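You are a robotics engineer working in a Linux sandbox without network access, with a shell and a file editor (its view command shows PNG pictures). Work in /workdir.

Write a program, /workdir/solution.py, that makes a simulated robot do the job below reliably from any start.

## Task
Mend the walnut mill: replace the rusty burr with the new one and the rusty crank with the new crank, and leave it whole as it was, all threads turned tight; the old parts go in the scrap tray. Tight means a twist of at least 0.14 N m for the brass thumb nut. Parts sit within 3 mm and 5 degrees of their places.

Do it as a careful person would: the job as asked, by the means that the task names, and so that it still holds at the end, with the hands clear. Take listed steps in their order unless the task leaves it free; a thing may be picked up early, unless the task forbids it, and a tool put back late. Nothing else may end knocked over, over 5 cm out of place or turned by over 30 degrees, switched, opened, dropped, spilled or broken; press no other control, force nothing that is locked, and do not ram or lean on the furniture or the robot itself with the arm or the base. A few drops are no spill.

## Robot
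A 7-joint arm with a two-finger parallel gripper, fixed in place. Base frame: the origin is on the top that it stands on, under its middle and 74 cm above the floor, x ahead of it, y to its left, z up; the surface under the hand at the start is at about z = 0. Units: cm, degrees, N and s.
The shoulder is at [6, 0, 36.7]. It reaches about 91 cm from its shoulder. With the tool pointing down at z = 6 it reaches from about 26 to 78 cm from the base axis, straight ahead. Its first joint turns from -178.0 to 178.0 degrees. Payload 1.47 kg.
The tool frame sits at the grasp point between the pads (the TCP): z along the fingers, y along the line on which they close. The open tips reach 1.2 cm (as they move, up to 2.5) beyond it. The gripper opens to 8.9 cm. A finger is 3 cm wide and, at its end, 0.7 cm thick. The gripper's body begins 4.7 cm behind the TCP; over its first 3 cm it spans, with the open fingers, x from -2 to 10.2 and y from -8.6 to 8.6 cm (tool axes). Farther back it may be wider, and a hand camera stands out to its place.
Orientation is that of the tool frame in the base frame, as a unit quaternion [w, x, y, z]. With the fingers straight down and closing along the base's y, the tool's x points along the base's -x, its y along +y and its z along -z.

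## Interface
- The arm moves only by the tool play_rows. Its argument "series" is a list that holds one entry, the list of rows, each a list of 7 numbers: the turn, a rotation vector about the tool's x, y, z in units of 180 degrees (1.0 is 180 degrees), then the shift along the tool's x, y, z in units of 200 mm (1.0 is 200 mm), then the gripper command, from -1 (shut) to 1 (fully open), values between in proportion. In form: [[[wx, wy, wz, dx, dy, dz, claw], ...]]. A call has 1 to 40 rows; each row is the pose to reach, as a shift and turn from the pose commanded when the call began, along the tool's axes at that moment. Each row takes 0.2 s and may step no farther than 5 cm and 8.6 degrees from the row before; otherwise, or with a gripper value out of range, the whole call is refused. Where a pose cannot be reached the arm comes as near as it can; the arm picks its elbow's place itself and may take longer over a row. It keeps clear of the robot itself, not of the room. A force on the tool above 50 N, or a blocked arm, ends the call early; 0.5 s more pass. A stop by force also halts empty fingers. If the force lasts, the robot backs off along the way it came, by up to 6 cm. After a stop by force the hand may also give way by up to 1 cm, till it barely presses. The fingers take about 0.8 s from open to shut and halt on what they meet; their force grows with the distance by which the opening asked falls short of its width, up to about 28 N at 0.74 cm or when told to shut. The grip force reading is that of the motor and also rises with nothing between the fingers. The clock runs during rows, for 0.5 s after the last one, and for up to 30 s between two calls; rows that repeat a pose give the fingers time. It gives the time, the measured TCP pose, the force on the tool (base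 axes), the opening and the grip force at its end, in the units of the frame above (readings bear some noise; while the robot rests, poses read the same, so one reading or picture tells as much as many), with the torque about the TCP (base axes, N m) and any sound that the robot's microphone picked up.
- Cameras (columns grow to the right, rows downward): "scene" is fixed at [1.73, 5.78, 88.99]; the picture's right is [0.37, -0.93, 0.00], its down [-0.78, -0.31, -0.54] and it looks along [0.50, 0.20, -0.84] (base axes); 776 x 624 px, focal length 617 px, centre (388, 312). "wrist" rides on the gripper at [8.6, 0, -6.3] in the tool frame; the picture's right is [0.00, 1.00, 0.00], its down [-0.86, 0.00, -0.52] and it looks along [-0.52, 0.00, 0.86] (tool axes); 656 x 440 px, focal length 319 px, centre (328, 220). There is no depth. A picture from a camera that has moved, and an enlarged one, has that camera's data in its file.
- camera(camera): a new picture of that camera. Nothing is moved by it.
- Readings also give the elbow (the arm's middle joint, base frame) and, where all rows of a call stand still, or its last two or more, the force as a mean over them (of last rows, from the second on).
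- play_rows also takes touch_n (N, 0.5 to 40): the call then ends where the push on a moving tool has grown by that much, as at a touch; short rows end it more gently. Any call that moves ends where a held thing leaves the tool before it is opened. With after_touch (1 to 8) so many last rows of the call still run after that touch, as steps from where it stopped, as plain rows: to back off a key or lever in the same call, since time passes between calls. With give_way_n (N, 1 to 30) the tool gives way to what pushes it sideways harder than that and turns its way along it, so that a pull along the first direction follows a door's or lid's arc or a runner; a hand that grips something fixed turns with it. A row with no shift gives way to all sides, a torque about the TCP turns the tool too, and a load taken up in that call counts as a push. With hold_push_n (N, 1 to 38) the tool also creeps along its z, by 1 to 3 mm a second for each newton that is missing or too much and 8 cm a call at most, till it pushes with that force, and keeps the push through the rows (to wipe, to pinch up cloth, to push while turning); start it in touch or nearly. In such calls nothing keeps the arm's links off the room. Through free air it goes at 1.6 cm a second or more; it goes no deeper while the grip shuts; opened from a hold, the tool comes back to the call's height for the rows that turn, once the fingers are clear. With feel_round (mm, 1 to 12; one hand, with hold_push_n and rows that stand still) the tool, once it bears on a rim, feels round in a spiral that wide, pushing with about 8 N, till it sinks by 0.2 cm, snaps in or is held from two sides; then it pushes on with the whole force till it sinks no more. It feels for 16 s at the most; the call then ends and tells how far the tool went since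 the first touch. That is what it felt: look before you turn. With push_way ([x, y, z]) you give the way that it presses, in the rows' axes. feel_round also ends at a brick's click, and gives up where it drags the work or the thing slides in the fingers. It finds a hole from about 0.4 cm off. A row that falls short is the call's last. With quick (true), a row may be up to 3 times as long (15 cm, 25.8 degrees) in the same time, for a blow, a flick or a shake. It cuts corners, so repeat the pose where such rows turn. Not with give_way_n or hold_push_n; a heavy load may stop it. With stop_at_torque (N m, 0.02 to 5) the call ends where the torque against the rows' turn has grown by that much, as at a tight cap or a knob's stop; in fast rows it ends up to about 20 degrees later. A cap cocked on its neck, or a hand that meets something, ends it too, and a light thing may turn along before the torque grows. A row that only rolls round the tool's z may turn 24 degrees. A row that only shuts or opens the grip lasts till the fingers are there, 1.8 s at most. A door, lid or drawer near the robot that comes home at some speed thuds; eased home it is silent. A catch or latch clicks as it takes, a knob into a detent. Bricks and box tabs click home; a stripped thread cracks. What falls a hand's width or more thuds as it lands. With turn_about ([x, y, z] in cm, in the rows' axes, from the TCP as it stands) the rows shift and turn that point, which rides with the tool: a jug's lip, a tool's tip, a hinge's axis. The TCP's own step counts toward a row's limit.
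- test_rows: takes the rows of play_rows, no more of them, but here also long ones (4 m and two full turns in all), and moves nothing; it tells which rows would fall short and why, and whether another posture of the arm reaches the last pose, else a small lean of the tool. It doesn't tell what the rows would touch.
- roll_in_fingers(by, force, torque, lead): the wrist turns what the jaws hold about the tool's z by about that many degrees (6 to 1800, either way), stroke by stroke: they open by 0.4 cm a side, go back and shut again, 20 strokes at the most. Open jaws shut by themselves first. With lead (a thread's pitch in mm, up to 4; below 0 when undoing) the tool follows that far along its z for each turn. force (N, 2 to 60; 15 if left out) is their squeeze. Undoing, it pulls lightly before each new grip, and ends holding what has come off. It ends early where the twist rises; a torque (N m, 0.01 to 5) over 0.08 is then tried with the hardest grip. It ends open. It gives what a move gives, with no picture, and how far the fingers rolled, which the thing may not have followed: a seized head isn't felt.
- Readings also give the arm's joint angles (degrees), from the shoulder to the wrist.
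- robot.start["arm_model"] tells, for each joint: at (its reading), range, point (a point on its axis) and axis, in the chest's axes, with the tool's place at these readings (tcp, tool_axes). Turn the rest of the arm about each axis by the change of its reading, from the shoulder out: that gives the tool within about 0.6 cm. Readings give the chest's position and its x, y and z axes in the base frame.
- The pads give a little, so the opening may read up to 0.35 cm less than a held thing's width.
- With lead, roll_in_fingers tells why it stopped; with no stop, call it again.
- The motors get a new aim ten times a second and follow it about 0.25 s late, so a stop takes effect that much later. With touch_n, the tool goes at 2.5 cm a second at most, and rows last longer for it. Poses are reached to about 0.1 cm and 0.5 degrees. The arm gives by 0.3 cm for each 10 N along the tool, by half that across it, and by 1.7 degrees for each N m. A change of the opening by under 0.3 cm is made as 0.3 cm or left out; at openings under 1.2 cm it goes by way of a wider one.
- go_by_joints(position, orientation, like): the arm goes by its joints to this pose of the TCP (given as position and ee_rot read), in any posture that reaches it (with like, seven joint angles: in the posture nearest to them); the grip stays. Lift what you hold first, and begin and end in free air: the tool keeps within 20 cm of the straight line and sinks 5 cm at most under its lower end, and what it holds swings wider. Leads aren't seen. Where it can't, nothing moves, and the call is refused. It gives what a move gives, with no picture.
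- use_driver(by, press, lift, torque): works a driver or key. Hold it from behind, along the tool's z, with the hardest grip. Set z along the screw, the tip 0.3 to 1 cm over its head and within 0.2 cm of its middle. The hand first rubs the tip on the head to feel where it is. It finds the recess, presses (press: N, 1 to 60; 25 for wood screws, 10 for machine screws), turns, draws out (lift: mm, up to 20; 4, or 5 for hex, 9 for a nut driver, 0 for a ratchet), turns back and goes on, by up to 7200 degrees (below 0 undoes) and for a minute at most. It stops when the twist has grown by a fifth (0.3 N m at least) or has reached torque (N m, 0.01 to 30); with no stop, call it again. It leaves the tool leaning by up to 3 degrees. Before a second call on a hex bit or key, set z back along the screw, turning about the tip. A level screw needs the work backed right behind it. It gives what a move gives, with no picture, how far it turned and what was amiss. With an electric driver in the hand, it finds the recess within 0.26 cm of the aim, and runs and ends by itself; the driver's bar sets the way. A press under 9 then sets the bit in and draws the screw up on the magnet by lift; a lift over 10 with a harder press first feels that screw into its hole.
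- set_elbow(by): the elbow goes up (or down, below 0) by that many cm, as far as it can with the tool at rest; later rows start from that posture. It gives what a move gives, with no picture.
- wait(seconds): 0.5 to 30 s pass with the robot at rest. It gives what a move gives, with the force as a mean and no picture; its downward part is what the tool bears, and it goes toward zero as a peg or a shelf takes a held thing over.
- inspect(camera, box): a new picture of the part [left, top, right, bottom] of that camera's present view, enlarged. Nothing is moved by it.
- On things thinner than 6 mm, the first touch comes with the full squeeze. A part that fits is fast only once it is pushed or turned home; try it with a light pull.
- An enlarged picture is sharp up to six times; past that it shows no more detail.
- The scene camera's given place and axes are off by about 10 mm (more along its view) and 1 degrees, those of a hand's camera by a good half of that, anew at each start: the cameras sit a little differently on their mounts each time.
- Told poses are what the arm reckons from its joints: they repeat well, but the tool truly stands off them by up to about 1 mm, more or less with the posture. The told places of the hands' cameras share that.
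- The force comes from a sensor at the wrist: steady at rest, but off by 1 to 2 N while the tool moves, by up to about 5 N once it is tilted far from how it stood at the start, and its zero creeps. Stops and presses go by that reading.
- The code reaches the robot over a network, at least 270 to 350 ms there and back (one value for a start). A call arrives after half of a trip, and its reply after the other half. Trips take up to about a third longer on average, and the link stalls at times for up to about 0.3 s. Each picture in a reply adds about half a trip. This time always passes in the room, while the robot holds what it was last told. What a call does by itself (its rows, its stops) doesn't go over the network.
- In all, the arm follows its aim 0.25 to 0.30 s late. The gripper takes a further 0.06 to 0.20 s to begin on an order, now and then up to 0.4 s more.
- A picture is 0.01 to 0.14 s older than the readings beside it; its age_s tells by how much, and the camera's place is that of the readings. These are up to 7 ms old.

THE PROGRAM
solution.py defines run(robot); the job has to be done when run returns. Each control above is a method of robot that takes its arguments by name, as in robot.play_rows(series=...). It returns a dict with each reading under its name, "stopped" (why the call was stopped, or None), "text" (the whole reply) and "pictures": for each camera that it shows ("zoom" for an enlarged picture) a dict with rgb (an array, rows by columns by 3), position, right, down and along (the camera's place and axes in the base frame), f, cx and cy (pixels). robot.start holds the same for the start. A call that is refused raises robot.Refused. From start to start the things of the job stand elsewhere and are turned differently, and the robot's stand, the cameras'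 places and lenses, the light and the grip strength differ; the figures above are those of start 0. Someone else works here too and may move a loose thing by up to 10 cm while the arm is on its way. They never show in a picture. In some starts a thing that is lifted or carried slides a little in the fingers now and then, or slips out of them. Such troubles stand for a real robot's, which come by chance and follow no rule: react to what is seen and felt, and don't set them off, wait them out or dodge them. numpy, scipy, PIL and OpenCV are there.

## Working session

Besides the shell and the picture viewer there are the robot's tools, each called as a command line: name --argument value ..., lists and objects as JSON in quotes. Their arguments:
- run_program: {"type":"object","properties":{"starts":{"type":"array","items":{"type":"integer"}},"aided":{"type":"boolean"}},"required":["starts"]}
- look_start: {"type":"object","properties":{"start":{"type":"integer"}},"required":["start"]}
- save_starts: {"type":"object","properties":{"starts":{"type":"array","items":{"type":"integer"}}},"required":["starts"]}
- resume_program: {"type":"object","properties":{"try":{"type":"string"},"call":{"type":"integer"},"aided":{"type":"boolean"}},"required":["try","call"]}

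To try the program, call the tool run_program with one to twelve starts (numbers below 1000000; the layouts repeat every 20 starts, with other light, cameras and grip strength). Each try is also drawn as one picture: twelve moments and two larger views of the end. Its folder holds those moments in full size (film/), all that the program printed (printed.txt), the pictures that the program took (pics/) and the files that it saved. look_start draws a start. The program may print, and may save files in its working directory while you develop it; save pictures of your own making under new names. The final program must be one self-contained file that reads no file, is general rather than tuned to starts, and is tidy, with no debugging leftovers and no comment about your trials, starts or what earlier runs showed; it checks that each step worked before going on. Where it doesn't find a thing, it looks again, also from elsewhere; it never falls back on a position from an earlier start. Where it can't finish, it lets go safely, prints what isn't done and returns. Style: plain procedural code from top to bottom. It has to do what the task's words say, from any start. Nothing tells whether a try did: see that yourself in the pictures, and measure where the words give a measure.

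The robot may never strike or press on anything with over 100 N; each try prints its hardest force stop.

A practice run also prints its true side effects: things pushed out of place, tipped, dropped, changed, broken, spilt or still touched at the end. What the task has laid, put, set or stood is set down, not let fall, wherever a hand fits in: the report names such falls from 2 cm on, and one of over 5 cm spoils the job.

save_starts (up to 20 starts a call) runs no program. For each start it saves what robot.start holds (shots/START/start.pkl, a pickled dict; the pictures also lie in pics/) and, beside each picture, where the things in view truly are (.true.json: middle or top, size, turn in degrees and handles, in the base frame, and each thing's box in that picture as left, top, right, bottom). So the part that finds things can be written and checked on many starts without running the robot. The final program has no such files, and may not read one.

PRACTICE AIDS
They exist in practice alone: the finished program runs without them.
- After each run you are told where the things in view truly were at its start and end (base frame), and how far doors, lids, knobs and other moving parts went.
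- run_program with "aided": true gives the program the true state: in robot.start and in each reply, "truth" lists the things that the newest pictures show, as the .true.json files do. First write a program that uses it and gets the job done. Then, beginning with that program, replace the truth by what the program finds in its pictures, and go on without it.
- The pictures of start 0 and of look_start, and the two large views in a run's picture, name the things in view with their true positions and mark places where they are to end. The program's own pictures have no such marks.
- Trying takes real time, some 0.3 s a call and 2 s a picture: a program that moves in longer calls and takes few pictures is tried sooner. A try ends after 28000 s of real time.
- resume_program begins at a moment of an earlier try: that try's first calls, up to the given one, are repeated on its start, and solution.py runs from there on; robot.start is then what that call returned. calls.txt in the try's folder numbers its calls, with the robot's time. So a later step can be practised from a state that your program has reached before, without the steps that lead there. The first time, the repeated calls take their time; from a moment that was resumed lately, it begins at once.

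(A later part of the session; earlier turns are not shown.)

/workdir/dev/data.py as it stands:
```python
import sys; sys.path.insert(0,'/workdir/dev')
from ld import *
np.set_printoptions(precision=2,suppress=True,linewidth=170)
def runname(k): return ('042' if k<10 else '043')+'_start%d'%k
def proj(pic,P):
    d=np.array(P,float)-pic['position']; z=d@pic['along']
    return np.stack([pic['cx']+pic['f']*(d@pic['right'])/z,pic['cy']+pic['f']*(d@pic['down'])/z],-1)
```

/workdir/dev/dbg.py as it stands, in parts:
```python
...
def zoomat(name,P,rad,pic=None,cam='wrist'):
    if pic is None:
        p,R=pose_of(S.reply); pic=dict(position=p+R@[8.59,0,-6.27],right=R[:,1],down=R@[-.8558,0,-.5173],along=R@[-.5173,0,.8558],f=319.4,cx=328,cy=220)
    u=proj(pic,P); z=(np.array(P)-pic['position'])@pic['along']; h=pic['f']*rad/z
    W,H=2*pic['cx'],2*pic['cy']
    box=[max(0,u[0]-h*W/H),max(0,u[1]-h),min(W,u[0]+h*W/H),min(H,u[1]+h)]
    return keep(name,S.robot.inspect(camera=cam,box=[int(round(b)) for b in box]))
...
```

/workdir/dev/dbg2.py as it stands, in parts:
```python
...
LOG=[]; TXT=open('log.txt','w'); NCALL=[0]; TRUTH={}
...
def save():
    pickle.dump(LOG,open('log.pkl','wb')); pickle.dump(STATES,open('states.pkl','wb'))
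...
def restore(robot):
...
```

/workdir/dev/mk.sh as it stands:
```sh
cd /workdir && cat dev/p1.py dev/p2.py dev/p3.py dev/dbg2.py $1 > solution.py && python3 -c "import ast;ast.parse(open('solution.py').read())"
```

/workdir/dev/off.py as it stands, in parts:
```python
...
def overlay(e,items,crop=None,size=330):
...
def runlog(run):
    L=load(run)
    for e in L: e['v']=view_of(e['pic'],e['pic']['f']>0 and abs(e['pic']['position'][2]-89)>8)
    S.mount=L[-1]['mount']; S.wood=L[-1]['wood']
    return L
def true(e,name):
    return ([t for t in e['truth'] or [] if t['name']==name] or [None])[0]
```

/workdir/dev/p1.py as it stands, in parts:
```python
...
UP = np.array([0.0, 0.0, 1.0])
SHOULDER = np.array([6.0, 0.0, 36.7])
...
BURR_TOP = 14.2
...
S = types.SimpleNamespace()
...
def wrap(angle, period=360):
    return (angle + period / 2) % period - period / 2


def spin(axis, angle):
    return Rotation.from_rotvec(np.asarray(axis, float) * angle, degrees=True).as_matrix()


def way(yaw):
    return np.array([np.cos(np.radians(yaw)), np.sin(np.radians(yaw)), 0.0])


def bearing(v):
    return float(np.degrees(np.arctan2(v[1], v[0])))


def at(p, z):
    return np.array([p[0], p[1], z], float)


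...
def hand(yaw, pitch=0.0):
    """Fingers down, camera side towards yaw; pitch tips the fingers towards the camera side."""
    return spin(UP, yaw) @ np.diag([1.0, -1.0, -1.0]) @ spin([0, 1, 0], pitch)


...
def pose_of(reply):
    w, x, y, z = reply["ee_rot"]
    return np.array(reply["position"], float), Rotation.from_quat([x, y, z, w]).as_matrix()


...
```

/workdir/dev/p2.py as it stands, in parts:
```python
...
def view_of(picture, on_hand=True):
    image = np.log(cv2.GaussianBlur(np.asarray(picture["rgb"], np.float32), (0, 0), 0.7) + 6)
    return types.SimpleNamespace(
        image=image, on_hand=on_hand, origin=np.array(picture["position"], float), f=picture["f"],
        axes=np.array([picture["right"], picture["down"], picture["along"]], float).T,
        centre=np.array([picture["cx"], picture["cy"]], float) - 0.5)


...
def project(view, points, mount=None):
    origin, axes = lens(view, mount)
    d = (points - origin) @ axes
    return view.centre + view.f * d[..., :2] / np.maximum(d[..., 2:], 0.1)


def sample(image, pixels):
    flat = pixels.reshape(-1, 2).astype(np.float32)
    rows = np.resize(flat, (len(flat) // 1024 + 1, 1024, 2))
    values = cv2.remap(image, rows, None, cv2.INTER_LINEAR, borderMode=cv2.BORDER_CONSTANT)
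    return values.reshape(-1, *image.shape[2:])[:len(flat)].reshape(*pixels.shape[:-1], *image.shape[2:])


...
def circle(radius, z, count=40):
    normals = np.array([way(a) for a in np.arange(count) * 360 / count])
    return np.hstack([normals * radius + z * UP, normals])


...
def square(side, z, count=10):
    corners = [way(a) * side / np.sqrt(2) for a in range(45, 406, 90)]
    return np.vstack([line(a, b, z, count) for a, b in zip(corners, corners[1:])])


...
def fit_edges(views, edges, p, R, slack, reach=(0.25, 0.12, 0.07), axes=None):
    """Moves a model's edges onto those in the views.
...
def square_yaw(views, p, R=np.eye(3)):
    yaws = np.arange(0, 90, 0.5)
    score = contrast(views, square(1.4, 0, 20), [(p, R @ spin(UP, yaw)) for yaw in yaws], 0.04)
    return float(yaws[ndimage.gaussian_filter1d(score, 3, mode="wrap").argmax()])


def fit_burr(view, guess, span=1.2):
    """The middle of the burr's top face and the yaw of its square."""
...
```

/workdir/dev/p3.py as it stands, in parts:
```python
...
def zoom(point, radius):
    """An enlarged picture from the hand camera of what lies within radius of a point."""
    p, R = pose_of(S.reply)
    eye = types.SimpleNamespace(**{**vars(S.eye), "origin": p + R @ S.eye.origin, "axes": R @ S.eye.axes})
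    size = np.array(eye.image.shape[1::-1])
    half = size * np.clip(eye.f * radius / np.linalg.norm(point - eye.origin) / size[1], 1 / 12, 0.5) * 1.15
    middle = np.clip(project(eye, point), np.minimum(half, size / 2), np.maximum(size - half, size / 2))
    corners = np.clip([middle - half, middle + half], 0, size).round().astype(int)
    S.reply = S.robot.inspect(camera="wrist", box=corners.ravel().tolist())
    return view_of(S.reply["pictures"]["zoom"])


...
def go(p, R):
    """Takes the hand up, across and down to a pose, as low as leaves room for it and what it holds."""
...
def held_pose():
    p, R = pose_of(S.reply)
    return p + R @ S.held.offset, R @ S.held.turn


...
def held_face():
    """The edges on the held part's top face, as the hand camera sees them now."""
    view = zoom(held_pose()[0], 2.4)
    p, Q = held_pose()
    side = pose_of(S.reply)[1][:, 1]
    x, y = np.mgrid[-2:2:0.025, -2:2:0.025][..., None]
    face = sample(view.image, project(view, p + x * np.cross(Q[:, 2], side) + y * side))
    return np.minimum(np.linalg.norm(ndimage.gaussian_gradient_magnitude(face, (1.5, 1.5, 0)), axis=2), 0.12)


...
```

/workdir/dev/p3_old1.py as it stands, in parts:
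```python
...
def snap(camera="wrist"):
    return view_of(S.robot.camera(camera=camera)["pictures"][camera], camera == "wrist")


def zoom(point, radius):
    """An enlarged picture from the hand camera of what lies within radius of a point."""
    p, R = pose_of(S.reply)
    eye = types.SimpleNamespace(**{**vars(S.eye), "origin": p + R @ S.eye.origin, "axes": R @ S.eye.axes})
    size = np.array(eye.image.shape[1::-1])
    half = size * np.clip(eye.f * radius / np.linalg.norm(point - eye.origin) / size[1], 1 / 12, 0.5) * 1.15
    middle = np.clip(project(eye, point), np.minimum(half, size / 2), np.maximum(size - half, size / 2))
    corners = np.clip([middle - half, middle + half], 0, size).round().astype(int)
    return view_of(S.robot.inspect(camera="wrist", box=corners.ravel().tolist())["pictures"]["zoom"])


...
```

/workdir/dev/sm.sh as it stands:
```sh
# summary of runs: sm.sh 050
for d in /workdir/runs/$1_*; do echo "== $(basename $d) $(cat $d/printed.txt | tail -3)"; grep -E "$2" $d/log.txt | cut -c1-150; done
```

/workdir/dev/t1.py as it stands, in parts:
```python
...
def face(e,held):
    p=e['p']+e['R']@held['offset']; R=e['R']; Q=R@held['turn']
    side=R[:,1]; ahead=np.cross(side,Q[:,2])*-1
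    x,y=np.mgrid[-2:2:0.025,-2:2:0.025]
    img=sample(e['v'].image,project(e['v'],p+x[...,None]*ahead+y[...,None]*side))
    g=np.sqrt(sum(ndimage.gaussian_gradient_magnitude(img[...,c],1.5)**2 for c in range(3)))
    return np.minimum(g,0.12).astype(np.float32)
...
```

run_program --starts '[14,0,3,4]' --aided true

```text
start 14: the program crashed; ended at 8 s after 5 calls; force stops 0; side effects: none; picture: runs/050_start14/film.png
truly, at the start (base frame, cm): new burr middle [51.8, 9.5, 4.4], turned -16.0 degrees; enamel hopper middle [47.4, 23.3, 9.8], turned -135.0 degrees; new crank middle [34.1, 6.5, 2.3], turned 81.0 degrees; brass thumb nut middle [47.4, 23.3, 15.3], turned -135.0 degrees; rusty burr middle [47.4, 23.3, 9.9], turned -135.0 degrees; rusty crank middle [44.5, 20.4, 15.5], turned -135.0 degrees; scrap top [65.1, 43.8, 0.4], turned -135.0 degrees; scrap tray middle [65.1, 43.8, 1.4], turned -135.0 degrees
truly, at the end (base frame, cm): new burr middle [51.8, 9.5, 4.4], turned -16.0 degrees; enamel hopper middle [47.4, 23.3, 9.8], turned -135.0 degrees; new crank middle [34.1, 6.5, 2.3], turned 81.0 degrees; brass thumb nut middle [47.4, 23.3, 15.3], turned -135.0 degrees; rusty burr middle [47.4, 23.3, 9.9], turned -135.0 degrees; rusty crank middle [44.5, 20.4, 15.5], turned -135.0 degrees; scrap top [65.1, 43.8, 0.4], turned -135.0 degrees
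Traceback (most recent call last):
  File "solution.py", line 1271, in run
    try: _run(Proxy(robot))
         ~~~~^^^^^^^^^^^^^^
  File "solution.py", line 1218, in run
    step()
    ~~~~^^
  File "solution.py", line 1054, in look_round
    views = survey(S.lookout, S.azimuth)
  File "solution.py", line 638, in survey
    views.append(snap())
                 ~~~~^^
  File "solution.py", line 570, in snap
    S.reply = S.robot.camera(camera=camera)
              ~~~~~~~~~~~~~~^^^^^^^^^^^^^^^
  File "solution.py", line 1252, in call
    pic=list(out['pictures'].values())[0]; p,R=pose_of(out)
                                               ~~~~~~~^^^^^
  File "solution.py", line 100, in pose_of
    w, x, y, z = reply["ee_rot"]
                 ~~~~~^^^^^^^^^^
KeyError: 'ee_rot'

start 0: the program crashed; ended at 9 s after 5 calls; force stops 0; side effects: none; picture: runs/050_start0/film.png
truly, at the start (base frame, cm): new burr middle [46.4, 11.4, 4.4], turned -16.0 degrees; enamel hopper middle [54.5, 23.3, 9.8], turned -135.0 degrees; new crank middle [26.6, 6.7, 2.3], turned 126.0 degrees; brass thumb nut middle [54.5, 23.3, 15.3], turned -135.0 degrees; rusty burr middle [54.5, 23.3, 9.9], turned -135.0 degrees; rusty crank middle [51.5, 20.4, 15.5], turned -135.0 degrees; scrap top [72.1, 43.8, 0.4], turned -135.0 degrees; leaflet middle [59.8, -1.3, 13.3], turned -130.0 degrees
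truly, at the end (base frame, cm): new burr middle [46.4, 11.4, 4.4], turned -16.0 degrees; enamel hopper middle [54.5, 23.3, 9.8], turned -135.0 degrees; new crank middle [26.6, 6.7, 2.3], turned 126.0 degrees; brass thumb nut middle [54.5, 23.3, 15.3], turned -135.0 degrees; rusty burr middle [54.5, 23.3, 9.9], turned -135.0 degrees; rusty crank middle [51.5, 20.4, 15.5], turned -135.0 degrees
Traceback (most recent call last):
  File "solution.py", line 1271, in run
    try: _run(Proxy(robot))
         ~~~~^^^^^^^^^^^^^^
  File "solution.py", line 1218, in run
    step()
    ~~~~^^
  File "solution.py", line 1054, in look_round
    views = survey(S.lookout, S.azimuth)
  File "solution.py", line 638, in survey
    views.append(snap())
                 ~~~~^^
  File "solution.py", line 570, in snap
    S.reply = S.robot.camera(camera=camera)
              ~~~~~~~~~~~~~~^^^^^^^^^^^^^^^
  File "solution.py", line 1252, in call
    pic=list(out['pictures'].values())[0]; p,R=pose_of(out)
                                               ~~~~~~~^^^^^
  File "solution.py", line 100, in pose_of
    w, x, y, z = reply["ee_rot"]
                 ~~~~~^^^^^^^^^^
KeyError: 'ee_rot'

start 3: the program crashed; ended at 8 s after 5 calls; force stops 0; side effects: none; picture: runs/050_start3/film.png
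truly, at the start (base frame, cm): new burr middle [30.5, 23.1, 4.4], turned 180.0 degrees; enamel hopper middle [17.0, 45.0, 9.8], turned -90.0 degrees; new crank middle [8.8, 46.7, 2.3], turned 93.0 degrees; brass thumb nut middle [17.0, 45.0, 15.3], turned -90.0 degrees; rusty burr middle [17.0, 45.0, 9.9], turned -90.0 degrees; rusty crank middle [17.0, 40.9, 15.5], turned -90.0 degrees; scrap top [15.0, 72.0, 0.4], turned -90.0 degrees
truly, at the end (base frame, cm): new burr middle [30.5, 23.1, 4.4], turned 180.0 degrees; enamel hopper middle [17.0, 45.0, 9.8], turned -90.0 degrees; new crank middle [8.8, 46.7, 2.3], turned 93.0 degrees; brass thumb nut middle [17.0, 45.0, 15.3], turned -90.0 degrees; rusty burr middle [17.0, 45.0, 9.9], turned -90.0 degrees; rusty crank middle [17.0, 40.9, 15.5], turned -90.0 degrees; scrap top [15.0, 72.0, 0.4], turned -90.0 degrees
Traceback (most recent call last):
  File "solution.py", line 1271, in run
    try: _run(Proxy(robot))
         ~~~~^^^^^^^^^^^^^^
  File "solution.py", line 1218, in run
    step()
    ~~~~^^
  File "solution.py", line 1054, in look_round
    views = survey(S.lookout, S.azimuth)
  File "solution.py", line 638, in survey
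    views.append(snap())
                 ~~~~^^
  File "solution.py", line 570, in snap
    S.reply = S.robot.camera(camera=camera)
              ~~~~~~~~~~~~~~^^^^^^^^^^^^^^^
  File "solution.py", line 1252, in call
    pic=list(out['pictures'].values())[0]; p,R=pose_of(out)
                                               ~~~~~~~^^^^^
  File "solution.py", line 100, in pose_of
    w, x, y, z = reply["ee_rot"]
                 ~~~~~^^^^^^^^^^
KeyError: 'ee_rot'

start 4: the program crashed; ended at 11 s after 5 calls; force stops 0; side effects: none; picture: runs/050_start4/film.png
truly, at the start (base frame, cm): new burr middle [44.7, 6.9, 4.4], turned 135.0 degrees; enamel hopper middle [54.5, 23.3, 9.8], turned -135.0 degrees; new crank middle [54.2, 10.5, 2.3], turned 102.0 degrees; brass thumb nut middle [54.5, 23.3, 15.3], turned -135.0 degrees; rusty burr middle [54.5, 23.3, 9.9], turned -135.0 degrees; rusty crank middle [51.5, 20.4, 15.5], turned -135.0 degrees; scrap top [72.1, 43.8, 0.4], turned -135.0 degrees; leaflet middle [63.8, -7.4, 13.3], turned -137.0 degrees; clay flower pot middle [41.7, -41.7, 4.9], turned -135.0 degrees
truly, at the end (base frame, cm): new burr middle [44.7, 6.9, 4.4], turned 135.0 degrees; enamel hopper middle [54.5, 23.3, 9.8], turned -135.0 degrees; new crank middle [54.2, 10.5, 2.3], turned 102.0 degrees; brass thumb nut middle [54.5, 23.3, 15.3], turned -135.0 degrees; rusty burr middle [54.5, 23.3, 9.9], turned -135.0 degrees; rusty crank middle [51.5, 20.4, 15.5], turned -135.0 degrees; scrap top [72.1, 43.8, 0.4], turned -135.0 degrees
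Traceback (most recent call last):
  File "solution.py", line 1271, in run
    try: _run(Proxy(robot))
         ~~~~^^^^^^^^^^^^^^
  File "solution.py", line 1218, in run
    step()
    ~~~~^^
  File "solution.py", line 1054, in look_round
    views = survey(S.lookout, S.azimuth)
  File "solution.py", line 638, in survey
    views.append(snap())
                 ~~~~^^
  File "solution.py", line 570, in snap
    S.reply = S.robot.camera(camera=camera)
              ~~~~~~~~~~~~~~^^^^^^^^^^^^^^^
  File "solution.py", line 1252, in call
    pic=list(out['pictures'].values())[0]; p,R=pose_of(out)
                                               ~~~~~~~^^^^^
  File "solution.py", line 100, in pose_of
    w, x, y, z = reply["ee_rot"]
                 ~~~~~^^^^^^^^^^
KeyError: 'ee_rot'
```

```bash
cd /workdir; python3 - <<'E'
s=open('dev/p3.py').read()
s=s.replace('''    S.reply = S.robot.camera(camera=camera)
    return view_of(S.reply["pictures"][camera], camera == "wrist")''','''    return view_of(S.robot.camera(camera=camera)["pictures"][camera], camera == "wrist")''')
s=s.replace('''    S.reply = S.robot.inspect(camera="wrist", box=corners.ravel().tolist())
    return view_of(S.reply["pictures"]["zoom"])''','''    return view_of(S.robot.inspect(camera="wrist", box=corners.ravel().tolist())["pictures"]["zoom"])''')
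s=s.replace('''    p, Q = held_pose()
    side = pose_of(S.reply)[1][:, 1]
''','''    view.origin, view.axes, side = S.eye.origin, S.eye.axes, np.array([0, 1, 0])
''').replace("project(view, p + x * np.cross(Q[:, 2], side) + y * side))","project(view, S.held.offset + x * np.cross(S.held.turn[:, 2], side) + y * side))")
open('dev/p3.py','w').write(s)
s=open('dev/dbg2.py').read()
s=s.replace("p,R=pose_of(out)\n                LOG","p,R=pose_of(S.reply)\n                LOG")
open('dev/dbg2.py','w').write(s)
E
sh dev/mk.sh
```

```text
(no output)
```

run_program --starts '[14]' --aided true

```text
start 14: the program ran to its end; ended at 453 s after 230 calls; force stops 0; side effects: none; picture: runs/051_start14/film.png
truly, at the start (base frame, cm): new burr middle [51.8, 9.5, 4.4], turned -16.0 degrees; enamel hopper middle [47.4, 23.3, 9.8], turned -135.0 degrees; new crank middle [34.1, 6.5, 2.3], turned 81.0 degrees; brass thumb nut middle [47.4, 23.3, 15.3], turned -135.0 degrees; rusty burr middle [47.4, 23.3, 9.9], turned -135.0 degrees; rusty crank middle [44.5, 20.4, 15.5], turned -135.0 degrees; scrap top [65.1, 43.8, 0.4], turned -135.0 degrees; scrap tray middle [65.1, 43.8, 1.4], turned -135.0 degrees
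truly, at the end (base frame, cm): new burr middle [44.3, 41.1, 4.4], turned 60.0 degrees; enamel hopper middle [47.4, 23.3, 9.8], turned -135.0 degrees; new crank middle [34.1, 6.5, 2.3], turned 81.0 degrees; brass thumb nut middle [33.6, 34.8, 1.0], turned -88.0 degrees; rusty burr middle [69.6, 45.3, 4.8], turned -134.0 degrees; rusty crank middle [65.1, 46.2, 2.7], turned 75.0 degrees; scrap top [65.1, 43.8, 0.4], turned -135.0 degrees; scrap tray middle [65.1, 43.8, 1.4], turned -135.0 degrees
Not done: fit_the_burr the new burr does not go down the spindle
```

```bash
cd /workdir; grep -v "^      T" runs/051_start14/log.txt | cut -c1-150; cat runs/051_start14/printed.txt
```

```text
0 t0 STEP look_round
35 t50 survey [-0.19  0.53 -0.34 -0.02  0.14  0.09] {'mill': (array([47.43, 23.35, 16.3 ]), -134.60385115576454), 'tray': (array([65.43, 43.85,  2.  ]
35 t50 STEP remove_nut
56 t103 pull 0.11 -7.88
63 t118 pull 0.39 -7.18
70 t132 pull 0.14 -7.33
77 t147 pull 0.47 -7.08
84 t162 pull -0.03 -0.69
      H 87 nut [-0.13 -0.05  0.07] tilt 0 exp 0 yaw -147
93 t184 STEP remove_crank
95 t187 old crank -132.36 0.79
95 t187 grip rusty crank ('hub sides', 180, 0) 7.07
      H 103 rusty crank [ 0.02 -0.05 -0.06] tilt 0 exp 0 yaw 0
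      H 104 rusty crank [ 0.12 -0.08 -0.08] tilt 0 exp 0 yaw 0
104 t209 tray 0.12 244.49
109 t220 STEP remove_burr
109 t220 grip rusty burr ('shaft', 29.406859313684375, 24) 6.76
      H 117 rusty burr [-0.03  0.05 -0.05] tilt 0 exp 0 yaw -164
      H 118 rusty burr [-0.03  0.05 -0.05] tilt 0 exp 0 yaw -164
118 t242 tray 0.00 131.83
123 t253 STEP fit_the_burr
123 t253 grip new burr ('shaft', 330, 0) 2.42
125 t258 look new burr [51.91  9.5   8.7 ] 70.97 0.90
127 t260 look new burr [51.91  9.47  8.7 ] 75.47 0.93
      H 131 new burr [-0.11  0.01 -0.05] tilt 0 exp 0 yaw -91
      H 134 new burr [-0.24  0.07  0.06] tilt 0 exp 0 yaw -95
      H 136 new burr [-0.16  0.03  0.03] tilt 0 exp 0 yaw -95
136 t274 slid new burr [-1.25 -1.25] 0.00
      H 139 new burr [-0.25  0.08  0.04] tilt 0 exp 0 yaw -99
144 t296 grip new burr ('shaft', 45, 0) 2.50
146 t298 look new burr [44.26 40.98  8.7 ] 52.50 0.97
148 t300 look new burr [44.24 41.01  8.7 ] 51.34 0.96
      H 152 new burr [-0.11  0.07 -0.05] tilt 0 exp 0 yaw -0
      H 155 new burr [-0.1   0.02  0.05] tilt 0 exp 0 yaw -1
      H 157 new burr [-0.08  0.02 -0.01] tilt 0 exp 0 yaw -1
157 t315 slid new burr [-1.25 -1.25] 0.00
      H 160 new burr [-0.05  0.06 -0.02] tilt 0 exp 0 yaw 0
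165 t335 grip new burr ('shaft', 45, 0) 2.50
167 t337 look new burr [44.31 41.11  8.7 ] 56.67 0.94
169 t339 look new burr [44.3  41.11  8.7 ] 59.22 0.98
      H 173 new burr [-0.    0.04 -0.05] tilt 0 exp 0 yaw -0
      H 176 new burr [-0.05  0.05  0.07] tilt 0 exp 0 yaw -0
      H 178 new burr [-0.05  0.04  0.  ] tilt 0 exp 0 yaw -0
178 t354 slid new burr [-1.25 -1.25] 0.00
      H 181 new burr [-0.06 -0.02 -0.01] tilt 0 exp 0 yaw 0
186 t375 grip new burr ('shaft', 45, 0) 2.50
188 t377 look new burr [29.45 23.34  8.7 ] 59.29 0.99
190 t379 look new burr [29.42 23.35  8.7 ] 59.40 0.98
      H 194 new burr [-0.05  0.01 -0.05] tilt 0 exp 0 yaw -0
      H 197 new burr [-0.03  0.03  0.08] tilt 0 exp 0 yaw -0
      H 199 new burr [-0.08  0.05 -0.04] tilt 0 exp 0 yaw -0
199 t393 slid new burr [-1.25 -1.25] 0.00
      H 202 new burr [-0.06  0.06 -0.03] tilt 0 exp 0 yaw 0
207 t413 grip new burr ('shaft', 45, 0) 2.50
209 t415 look new burr [44.32 41.11  8.7 ] 60.70 0.92
211 t417 look new burr [44.35 41.07  8.7 ] 59.34 0.92
      H 215 new burr [-0.02  0.08 -0.05] tilt 0 exp 0 yaw 1
      H 218 new burr [-0.13  0.07  0.06] tilt 0 exp 0 yaw 1
      H 220 new burr [ 0.01  0.01 -0.03] tilt 0 exp 0 yaw 1
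220 t432 slid new burr [-1.25 -1.25] 0.00
      H 223 new burr [-0.06  0.05  0.09] tilt 0 exp 0 yaw 0
Not done: fit_the_burr the new burr does not go down the spindle
```

```bash
cd /workdir; python3 - <<'E'
s=open('dev/p3.py').read()
s=s.replace("np.linalg.norm(ndimage.gaussian_gradient_magnitude(face, (1.5, 1.5, 0)), axis=2), 0.12)","np.linalg.norm([ndimage.gaussian_gradient_magnitude(face[..., c], 1.5) for c in range(3)], axis=0), 0.12)")
open('dev/p3.py','w').write(s)
E
sh dev/mk.sh
```

```text
(no output)
```

run_program --starts '[14,0]' --aided true

```text
start 14: the program ran to its end; ended at 603 s after 304 calls; force stops 0; side effects: none; picture: runs/052_start14/film.png
truly, at the start (base frame, cm): new burr middle [51.8, 9.5, 4.4], turned -16.0 degrees; enamel hopper middle [47.4, 23.3, 9.8], turned -135.0 degrees; new crank middle [34.1, 6.5, 2.3], turned 81.0 degrees; brass thumb nut middle [47.4, 23.3, 15.3], turned -135.0 degrees; rusty burr middle [47.4, 23.3, 9.9], turned -135.0 degrees; rusty crank middle [44.5, 20.4, 15.5], turned -135.0 degrees; scrap top [65.1, 43.8, 0.4], turned -135.0 degrees; scrap tray middle [65.1, 43.8, 1.4], turned -135.0 degrees
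truly, at the end (base frame, cm): new burr middle [47.4, 23.3, 9.9], turned 47.0 degrees; enamel hopper middle [47.4, 23.3, 9.8], turned -135.0 degrees; new crank middle [44.6, 20.4, 15.5], turned -134.0 degrees; brass thumb nut middle [47.4, 23.3, 15.3], turned 42.0 degrees; rusty burr middle [69.6, 45.4, 4.8], turned -134.0 degrees; rusty crank middle [65.1, 46.2, 2.7], turned 75.0 degrees; scrap top [65.1, 43.8, 0.4], turned -135.0 degrees; leaflet middle [58.7, -7.2, 13.3], turned -137.0 degrees; scrap tray middle [65.1, 43.8, 1.4], turned -135.0 degrees

start 0: the program ran to its end; ended at 386 s after 187 calls; force stops 0; side effects: wm burr is still touched; picture: runs/052_start0/film.png
truly, at the start (base frame, cm): new burr middle [46.4, 11.4, 4.4], turned -16.0 degrees; enamel hopper middle [54.5, 23.3, 9.8], turned -135.0 degrees; new crank middle [26.6, 6.7, 2.3], turned 126.0 degrees; brass thumb nut middle [54.5, 23.3, 15.3], turned -135.0 degrees; rusty burr middle [54.5, 23.3, 9.9], turned -135.0 degrees; rusty crank middle [51.5, 20.4, 15.5], turned -135.0 degrees; scrap top [72.1, 43.8, 0.4], turned -135.0 degrees; leaflet middle [59.8, -1.3, 13.3], turned -130.0 degrees
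truly, at the end (base frame, cm): new burr middle [54.5, 23.3, 9.9], turned 47.0 degrees; enamel hopper middle [54.5, 23.3, 9.8], turned -135.0 degrees; new crank middle [26.6, 6.7, 2.3], turned 126.0 degrees; brass thumb nut middle [51.3, 41.0, 1.0], turned -112.0 degrees; rusty burr middle [69.8, 43.6, 4.8], turned -128.0 degrees; rusty crank middle [74.5, 38.5, 2.0], turned 63.0 degrees; scrap top [72.2, 43.8, 0.4], turned -135.0 degrees; leaflet middle [59.8, -1.3, 13.3], turned -130.0 degrees; scrap tray middle [72.2, 43.8, 1.4], turned -135.0 degrees
Not done: fit_the_burr the new burr does not keep its angle
```

```bash
cd /workdir; sh dev/sm.sh 052 "slid|lowered|seated|hangs|twist|end yaw|STOPPED|DONE|touches| H "
```

```text
== 052_start0 Not done: fit_the_burr the new burr does not keep its angle
      H 86 nut [-0.01  0.03  0.1 ] tilt 0 exp 0 yaw -143
      H 103 rusty crank [ 0.02  0.02 -0.02] tilt 1 exp 0 yaw 0
      H 105 rusty crank [ 0.04  0.05 -0.04] tilt 1 exp 0 yaw -0
      H 119 rusty burr [ 0.04 -0.01  0.05] tilt 1 exp 0 yaw -158
      H 120 rusty burr [ 0.04 -0.01  0.05] tilt 1 exp 0 yaw -158
      H 133 new burr [-0.04 -0.04 -0.05] tilt 0 exp 0 yaw -92
      H 136 new burr [-0.08  0.05 -0.03] tilt 0 exp 0 yaw -92
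      H 138 new burr [-0.09 -0.05  0.02] tilt 0 exp 0 yaw -92
138 t287 slid new burr [0. 0.] 0.86
141 t299 lowered [0. 0. 0.] 0.01 [0.0, -0.1, -2.1]
149 t313 burr seated [-0.01 -0.02  0.04] -4.17 0.80
160 t335 burr seated [ 0.04 -0.05  0.01] 6.13 0.88
171 t357 burr seated [ 0.06 -0.02  0.03] -2.14 0.84
182 t379 burr seated [ 0.06 -0.03  0.03] 3.57 0.84
      H 186 new burr [ 0.06  0.05 -0.05] tilt 0 exp 0 yaw 49
      H 187 new burr [ 0.06  0.05 -0.05] tilt 0 exp 0 yaw 49
== 052_start14 
      H 86 nut [-0.22  0.12  0.14] tilt 0 exp 0 yaw -146
      H 102 rusty crank [ 0.03  0.08 -0.02] tilt 0 exp 0 yaw -0
      H 103 rusty crank [ 0.03  0.08 -0.02] tilt 0 exp 0 yaw -0
      H 116 rusty burr [ 0.11 -0.05 -0.1 ] tilt 1 exp 0 yaw -164
      H 117 rusty burr [ 0.07 -0.05 -0.01] tilt 1 exp 0 yaw -164
      H 130 new burr [-0.07  0.07 -0.05] tilt 0 exp 0 yaw -92
      H 133 new burr [-0.13  0.11  0.05] tilt 0 exp 0 yaw -92
      H 135 new burr [-0.13  0.04  0.02] tilt 0 exp 0 yaw -92
135 t274 slid new burr [0. 0.] 0.84
138 t286 lowered [0. 0. 0.] 0.01 [0.6, 0.3, -2.6]
145 t299 burr seated [ 0.02 -0.01 -0.01] -2.81 0.87
155 t321 burr seated [ 0.04 -0.03  0.03] 2.56 0.86
      H 167 new crank [-0.1   0.08 -0.05] tilt 0 exp 0 yaw 0
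      H 170 new crank [-0.06 -0.05 -0.02] tilt 0 exp 0 yaw -0
      H 172 new crank [-0.1  -0.11  0.01] tilt 0 exp 0 yaw -0
172 t352 slid new crank [0.   0.03] 0.62
173 t355 lowered [0. 0. 0.] 0.89 [0.1, 0.1, -0.3]
      H 176 new crank [-0.16 -0.04  0.02] tilt 0 exp 0 yaw -0
176 t357 slid new crank [0.   0.03] 0.65
177 t360 lowered [-0.07  0.07  0.  ] 0.89 [0.2, 0.1, -0.2]
      H 180 new crank [-0.05 -0.06 -0.06] tilt 0 exp 0 yaw -0
180 t362 slid new crank [0.   0.03] 0.56
181 t365 lowered [ 0.07 -0.07  0.  ] 0.89 [0.0, 0.0, -0.2]
      H 184 new crank [-0.15 -0.07 -0.02] tilt 0 exp 0 yaw -0
184 t367 slid new crank [0.   0.03] 0.64
185 t370 lowered [-0.07 -0.07  0.  ] 0.90 [-0.1, 0.1, -0.2]
      H 188 new crank [-0.12 -0.12 -0.06] tilt 0 exp 0 yaw -0
188 t372 slid new crank [0.   0.03] 0.59
189 t375 lowered [0.07 0.07 0.  ] 0.90 [0.3, 0.2, -0.2]
      H 192 new crank [-0.11 -0.09 -0.01] tilt 0 exp 0 yaw -0
192 t377 slid new crank [0.   0.03] 0.66
194 t382 lowered [-0.15  0.13  0.  ] -0.02 [0.3, 0.1, -0.1]
200 t393 crank hangs [ 0.11 -0.22 -0.25] [-132.27    8.8    -2.  ] 0.76
      H 209 nut [ 0.06  0.05 -0.05] tilt 0 exp 0 yaw -131
      H 212 nut [ 0.16 -0.09  0.07] tilt 0 exp 0 yaw -130
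      H 215 nut [ 0.13 -0.09 -0.04] tilt 0 exp 0 yaw -130
215 t422 slid nut [0. 0.] 0.91
216 t425 nut touches [ 0.    0.   -0.09] [1.2, 0.5, -1.6]
265 t544 twist 0.14 16.19
267 t546 twist 0.15 16.19
269 t549 twist 0.16 16.19
271 t551 twist 0.18 16.19
273 t554 twist 0.20 16.19
275 t556 twist 0.19 16.19
277 t558 twist 0.22 16.19
279 t561 twist 0.22 16.19
281 t563 twist 0.20 16.19
283 t566 twist 0.17 16.19
291 t578 twist 0.41 16.17
295 t586 end yaw -4.67 0.71
303 t602 end yaw 0.68 0.82
304 t603 DONE
```

```bash
cd /workdir; grep -E "T .* new burr|seated|look new burr" runs/052_start0/log.txt runs/052_start14/log.txt| cut -c1-150; sed -n '/^14[1-9] /p;/^15[0-9] /p' runs/052_start0/moves.txt | cut -c1-170
```

```text
runs/052_start0/log.txt:127 t270 look new burr [46.4  11.38  8.7 ] 74.23 0.98
runs/052_start0/log.txt:129 t272 look new burr [46.37 11.35  8.7 ] 75.68 0.92
runs/052_start0/log.txt:      T 136 new burr [54.4, 23.2, 21.1] 44.0 0
runs/052_start0/log.txt:      T 138 new burr [54.4, 23.3, 19.9] 44.0 0
runs/052_start0/log.txt:      T 146 new burr [54.5, 23.3, 9.9] 44.0 0
runs/052_start0/log.txt:149 t313 burr seated [-0.01 -0.02  0.04] -4.17 0.80
runs/052_start0/log.txt:      T 157 new burr [54.5, 23.3, 9.9] 51.0 0
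runs/052_start0/log.txt:160 t335 burr seated [ 0.04 -0.05  0.01] 6.13 0.88
runs/052_start0/log.txt:      T 168 new burr [54.5, 23.3, 9.9] 46.0 0
runs/052_start0/log.txt:171 t357 burr seated [ 0.06 -0.02  0.03] -2.14 0.84
runs/052_start0/log.txt:      T 179 new burr [54.5, 23.3, 9.9] 50.0 0
runs/052_start0/log.txt:182 t379 burr seated [ 0.06 -0.03  0.03] 3.57 0.84
runs/052_start0/log.txt:      T 186 new burr [54.5, 23.3, 9.9] 47.0 0
runs/052_start14/log.txt:124 t258 look new burr [51.89  9.49  8.7 ] 71.87 0.94
runs/052_start14/log.txt:126 t260 look new burr [51.9  9.5  8.7] 75.87 0.93
runs/052_start14/log.txt:      T 133 new burr [47.4, 23.2, 21.0] 45.0 0
runs/052_start14/log.txt:      T 135 new burr [47.3, 23.3, 19.9] 45.0 0
runs/052_start14/log.txt:      T 143 new burr [47.4, 23.3, 9.9] 46.0 0
runs/052_start14/log.txt:145 t299 burr seated [ 0.02 -0.01 -0.01] -2.81 0.87
runs/052_start14/log.txt:      T 153 new burr [47.4, 23.3, 9.9] 50.0 0
runs/052_start14/log.txt:155 t321 burr seated [ 0.04 -0.03  0.03] 2.56 0.86
runs/052_start14/log.txt:      T 200 new burr [47.4, 23.4, 9.9] 48.0 0
runs/052_start14/log.txt:      T 295 new burr [47.4, 23.3, 9.9] 47.0 0
141 play_rows lower_onto/touch/move t 298.8 [54.46 23.25 14.22] [-14.3  -0.   -0.1] F [0.0, -0.1, -2.1] M [-0.02, 0.02, 0.0] gap 2.2 [14, 28, 12, 112, -9, 40, 46] stopped
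142 play_rows run/fit_the_burr/move t 299.8 [54.48 23.26 14.23] [-14.3  -0.   -0.1] F [0.0, 0.1, -3.0] M [-0.02, 0.01, 0.0] gap 2.2 [14, 28, 12, 112, -9, 40, 46] 
143 play_rows fit_the_burr/let_go/fingers t 301.5 [54.48 23.27 14.23] [-14.3  -0.   -0.1] F [0.0, 0.2, -0.2] M [-0.05, 0.01, 0.01] gap 3.57 [14, 28, 12, 112, -9, 40, 46] 
144 play_rows run/fit_the_burr/move t 303.1 [54.49 23.22 19.94] [-14.3   0.    0. ] F [-0.2, -0.3, -0.3] M [0.03, -0.02, 0.0] gap 3.57 [13, 22, 13, 111, -7, 48, 45] 
145 play_rows fit_the_burr/measure_square/go t 305.9 [54.47 23.28 20.  ] [-34.3  -0.   -0.1] F [0.1, 0.0, 0.1] M [-0.01, 0.02, 0.0] gap 3.57 [16, 22, 10, 111, -5, 48, 64]
147 play_rows fit_the_burr/measure_square/go t 311.6 [54.45 23.26 20.02] [85.5 -0.1 -0.1] F [0.1, 0.0, 0.1] M [0.0, 0.02, 0.0] gap 3.57 [2, 24, 25, 111, -13, 48, -51] 
148 set_elbow fit_the_burr/measure_square/go t 312.7 [54.43 23.23 20.02] [85.5 -0.2  0. ] F [0.1, -0.1, -0.1] M [0.0, 0.02, 0.0] gap 3.57 [2, 23, 26, 111, -13, 48, -51] 
150 play_rows run/fit_the_burr/move t 315.4 [54.5  23.26 14.22] [85.5 -0.2  0. ] F [0.1, 0.1, -0.4] M [-0.02, 0.03, 0.01] gap 3.57 [4, 30, 23, 112, -17, 41, -48] 
151 play_rows fit_the_burr/take_hold/fingers t 317.2 [54.48 23.27 14.22] [85.5 -0.1  0.1] F [-0.7, 0.1, -0.2] M [0.0, 0.12, -0.01] gap 2.13 [4, 30, 23, 112, -17, 41, -48]
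152 play_rows run/fit_the_burr/stroke t 318.2 [54.48 23.23 14.22] [90.8 -0.1  0.1] F [-1.0, 0.4, 0.6] M [-0.06, 0.05, 0.01] gap 2.13 [3, 30, 24, 112, -18, 42, -53] 
153 play_rows run/fit_the_burr/move t 319.3 [54.49 23.23 14.22] [90.6 -0.   0.2] F [-0.4, 0.0, -0.2] M [-0.05, -0.06, -0.01] gap 2.13 [3, 30, 24, 112, -18, 42, -53] 
154 play_rows fit_the_burr/let_go/fingers t 320.7 [54.48 23.22 14.3 ] [90.6  0.   0. ] F [0.1, 0.2, -0.4] M [-0.03, 0.03, 0.0] gap 3.6 [3, 30, 24, 112, -18, 42, -53] 
155 play_rows run/fit_the_burr/move t 322.4 [54.43 23.25 20.01] [90.6 -0.2 -0. ] F [-0.2, 0.3, -0.2] M [-0.06, -0.01, -0.01] gap 3.6 [1, 24, 26, 111, -14, 49, -56] 
156 play_rows fit_the_burr/measure_square/go t 327.8 [54.44 23.27 19.95] [-34.4   0.    0. ] F [0.0, 0.1, -0.4] M [-0.03, 0.0, 0.0] gap 3.6 [17, 22, 9, 111, -5, 48, 63] 
158 play_rows fit_the_burr/measure_square/go t 333.6 [54.52 23.24 19.97] [85.6  0.   0.2] F [0.1, 0.2, 0.1] M [-0.04, 0.01, 0.0] gap 3.6 [1, 24, 27, 110, -14, 49, -50] 
159 set_elbow fit_the_burr/measure_square/go t 334.7 [54.49 23.22 19.94] [85.6  0.   0.2] F [0.1, 0.0, -0.1] M [-0.01, 0.01, 0.01] gap 3.6 [1, 24, 27, 110, -14, 49, -50] 
```

```bash
cd /workdir; cat > dev/e11.py <<'E'
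def run(robot):
    restore(robot)
    seated=at(S.mill,BURR_TOP)
    base=bearing(S.mill-SHOULDER)
    for turn in (-90,-60,-25,20,45,90):
        for back,z in ((0,20),(4,20),(6.5,20)):
            y=base+turn
            go(at(S.mill-back*way(y),z),hand(y)); zoom(seated,2.0)
    save()
E
python3 dev/rs.py 052_start0:144 052_start14:141 && sh dev/mk.sh "dev/state.py dev/e11.py"; grep -E "^14[01] " runs/052_start14/moves.txt | cut -c1-120
```

```text
140 play_rows fit_the_burr/let_go/fingers t 288.2 [47.42 23.33 14.32] [15.9  0.3  0.2] F [0.1, 0.3, -0.3] M [-0.04, 0.02
141 play_rows run/fit_the_burr/move t 289.8 [47.37 23.32 19.94] [15.9  0.3  0.2] F [0.1, 0.2, -0.4] M [-0.04, 0.02, 0.0]
```

resume_program --try "052_start0" --call 144 --aided true

```text
start 0: the program ran to its end; ended at 365 s after 43 calls; force stops 0; side effects: none; picture: runs/053_start0/film.png
truly, at the start (base frame, cm): new burr middle [46.4, 11.4, 4.4], turned -16.0 degrees; enamel hopper middle [54.5, 23.3, 9.8], turned -135.0 degrees; new crank middle [26.6, 6.7, 2.3], turned 126.0 degrees; brass thumb nut middle [54.5, 23.3, 15.3], turned -135.0 degrees; rusty burr middle [54.5, 23.3, 9.9], turned -135.0 degrees; rusty crank middle [51.5, 20.4, 15.5], turned -135.0 degrees; scrap top [72.1, 43.8, 0.4], turned -135.0 degrees; leaflet middle [59.8, -1.3, 13.3], turned -130.0 degrees
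truly, at the end (base frame, cm): new burr middle [54.5, 23.3, 9.9], turned 44.0 degrees; enamel hopper middle [54.5, 23.3, 9.8], turned -135.0 degrees; new crank middle [26.6, 6.7, 2.3], turned 126.0 degrees; brass thumb nut middle [51.3, 41.0, 1.0], turned -112.0 degrees; rusty burr middle [69.8, 43.6, 4.8], turned -128.0 degrees; rusty crank middle [74.5, 38.5, 2.0], turned 63.0 degrees; scrap top [72.2, 43.8, 0.4], turned -135.0 degrees; leaflet middle [59.8, -1.3, 13.3], turned -130.0 degrees; scrap tray middle [72.2, 43.8, 1.4], turned -135.0 degrees
```

resume_program --try "052_start14" --call 141 --aided true

```text
start 14: the program ran to its end; ended at 341 s after 36 calls; force stops 0; side effects: none; picture: runs/054_start14/film.png
truly, at the start (base frame, cm): new burr middle [51.8, 9.5, 4.4], turned -16.0 degrees; enamel hopper middle [47.4, 23.3, 9.8], turned -135.0 degrees; new crank middle [34.1, 6.5, 2.3], turned 81.0 degrees; brass thumb nut middle [47.4, 23.3, 15.3], turned -135.0 degrees; rusty burr middle [47.4, 23.3, 9.9], turned -135.0 degrees; rusty crank middle [44.5, 20.4, 15.5], turned -135.0 degrees; scrap top [65.1, 43.8, 0.4], turned -135.0 degrees; scrap tray middle [65.1, 43.8, 1.4], turned -135.0 degrees
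truly, at the end (base frame, cm): new burr middle [47.4, 23.3, 9.9], turned 46.0 degrees; enamel hopper middle [47.4, 23.3, 9.8], turned -135.0 degrees; new crank middle [34.1, 6.5, 2.3], turned 81.0 degrees; brass thumb nut middle [33.6, 34.8, 1.0], turned -85.0 degrees; rusty burr middle [69.6, 45.4, 4.8], turned -134.0 degrees; rusty crank middle [65.1, 46.2, 2.7], turned 75.0 degrees; scrap top [65.1, 43.8, 0.4], turned -135.0 degrees; leaflet middle [58.7, -7.2, 13.3], turned -137.0 degrees; scrap tray middle [65.1, 43.8, 1.4], turned -135.0 degrees
```

```bash
cd /workdir/dev; cat > t2.py <<'E'
from off import *
np.set_printoptions(precision=2,suppress=True,linewidth=200)
ims=[]
for run in ('053_start0','054_start14'):
    L=runlog(run); mill=L[0]['places']['mill'][0]; seated=at(mill,BURR_TOP); out=[]
    for e in L:
        t=true(e,'new burr'); v=e['v']
        y=square_yaw([v],seated)
        edges=np.vstack([circle(1.1,-0.9),square(1.4,0)])
        p,R,share=fit_edges([v],edges,seated,spin(UP,y),[0.2,0.2,0.05,0,0,3],(0.15,0.08,0.05))
        out.append([wrap(y-t['yaw'],90),wrap(bearing(R[:,0])-t['yaw'],90),*(p-seated)[:2],share])
        if run=='053_start0': ims.append(overlay(e,[(edges,p,R,(255,0,0))],size=220))
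    print(np.array(out).reshape(6,15))
cv2.imwrite('m1.png',np.vstack([np.hstack(ims[k::3]) for k in range(3)])[...,::-1])
E
python3 t2.py
```

```text
[[ 1.5   4.37  0.   -0.03  0.81  0.5  -0.39 -0.    0.01  0.88 -0.5  -1.92 -0.    0.    0.93]
 [ 0.   -1.81 -0.04  0.    0.86 -1.   -0.77  0.   -0.04  0.85  0.    1.83 -0.   -0.02  0.94]
 [-2.   -4.28  0.09 -0.02  0.76  0.    0.9   0.02 -0.04  0.88 -1.   -0.26  0.01 -0.05  0.97]
 [-1.5   1.88  0.03 -0.02  0.8   0.5  -0.58  0.01 -0.06  0.85 -0.5   0.02  0.03 -0.01  0.99]
 [-1.   -3.5   0.01 -0.02  0.85 -1.    0.05  0.05 -0.04  0.89 -0.5   0.68  0.04 -0.02  0.97]
 [ 0.5   1.48  0.04 -0.02  0.85 -1.    2.74  0.05  0.    0.88 -1.   -0.47  0.05  0.03  0.95]]
[[ 2.5   2.68  0.03 -0.03  0.89 -1.5  -2.19  0.07 -0.03  0.93  1.    1.21  0.05 -0.    0.93]
 [-2.   -2.78  0.04  0.    0.85  1.    0.82  0.06 -0.01  0.96  2.5   1.12  0.08  0.01  0.89]
 [-1.5  -4.77  0.07 -0.01  0.78  4.    0.64  0.06 -0.01  0.94  0.5   0.6   0.05 -0.    0.97]
 [-1.    2.37  0.05 -0.    0.82  2.    0.49  0.05  0.    0.81  2.5   0.73  0.03  0.    0.96]
 [-1.5  -3.04  0.03  0.01  0.82  0.    0.63  0.03 -0.01  0.99 -0.5   1.68  0.02  0.02  0.99]
 [ 0.   -0.21  0.04 -0.04  0.8  -2.5   0.71  0.04 -0.01  0.89  2.    0.12  0.02 -0.01  0.96]]
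```

View /workdir/dev/m1.png

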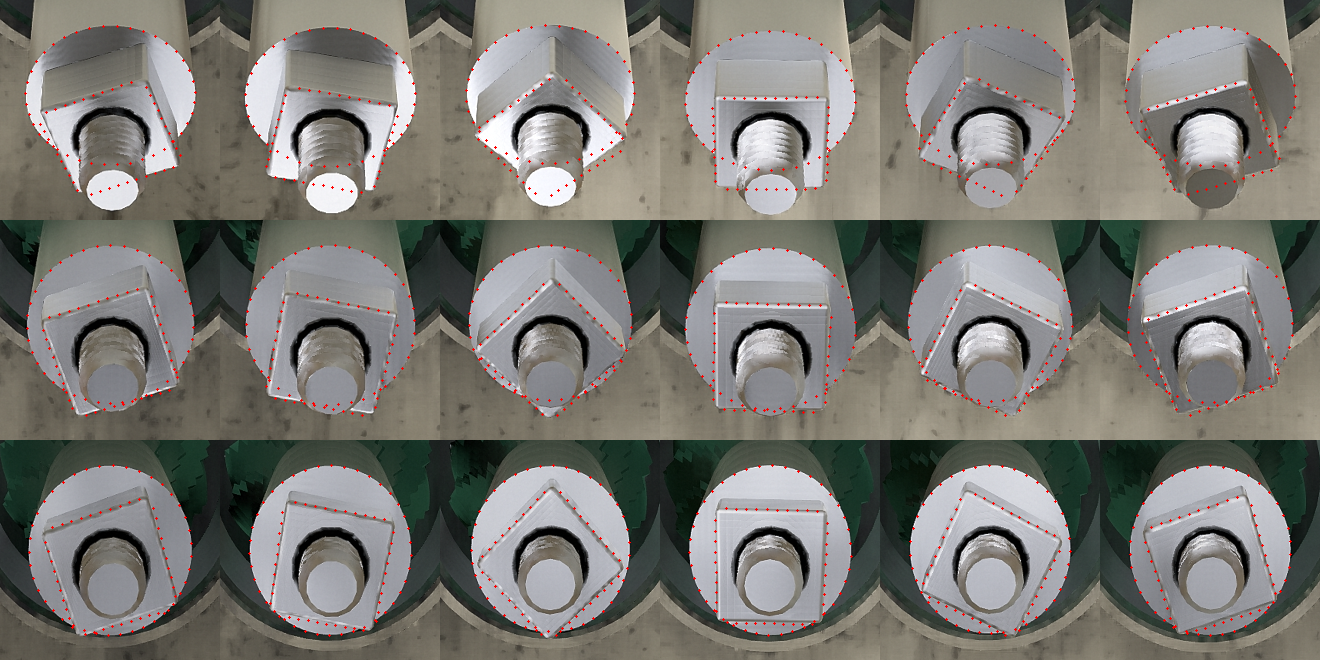

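```bash
cd /workdir/dev; cat > t2.py <<'E'
from off import *
np.set_printoptions(precision=1,suppress=True,linewidth=200)
def sq(views,p):
    yaws=np.arange(0,90,0.5); along=np.linspace(-0.5,0.5,21); across=np.arange(0.56,0.9,0.015)
    local=np.array([[[a,b,0] for b in along] for a in across]); score=0
    spots=p+np.array([[local@spin(UP,y+k).T for k in (0,90,180,270)] for y in yaws])
    for v in views:
        prof=sample(v.image,project(v,spots)).mean(3)
        score=score+np.sqrt((np.diff(prof,axis=2)**2).sum((2,3))).sum(1)
    return float(yaws[ndimage.gaussian_filter1d(score,2,mode='wrap').argmax()])
for run in ('053_start0','054_start14'):
    L=runlog(run); mill=L[0]['places']['mill'][0]; seated=at(mill,BURR_TOP); out=[]
    for e in L:
        t=true(e,'new burr'); v=e['v']; out.append(wrap(sq([v],seated)-t['yaw'],90))
    print(np.array(out).reshape(6,3).T)
for run in ('051_start14','052_start0','052_start14','046_start2','046_start5','046_start9','046_start10','046_start18'):
    L=runlog(run); out=[]
    for e in L:
        if e['name']=='look_closely' and 'fit_the_burr' in e['who']:
            t=true(e,'new burr'); p,y,_=fit_burr(e['v'],e['places']['new burr'][0]); out.append([wrap(y-t['yaw'],90),wrap(sq([e['v']],p)-t['yaw'],90)])
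    print(run,np.array(out).T.tolist() and np.array(out).T.round(1).tolist())
E
python3 t2.py
```

```text
[[0.5 0.5 0.5 0.5 0.  1. ]
 [0.  0.5 0.  0.  0.5 0.5]
 [0.  0.  0.  0.  0.  0. ]]
[[0.5 0.5 0.5 0.  0.5 0. ]
 [0.  0.5 0.5 0.  0.  0. ]
 [0.  0.  0.  0.  0.  0. ]]
051_start14 [[-3.0, 1.5, 1.5, 0.3, -2.3, 0.2, 0.3, 0.4, 0.7, -0.7], [0.0, 0.5, 0.0, 0.0, 0.0, 0.0, 0.5, 0.5, -0.5, -0.5]]
052_start0 [[0.2, 1.7], [-0.5, -0.5]]
052_start14 [[-2.1, 1.9], [0.0, 0.5]]
046_start2 [[0.4, 1.8], [0.0, 0.0]]
046_start5 [[-0.7, -1.0], [0.5, -0.5]]
046_start9 [[-0.7, 2.9], [0.0, -0.5]]
046_start10 [[0.2, 0.7], [-0.5, -0.5]]
046_start18 [[-1.8, -3.6], [0.0, 0.5]]
```

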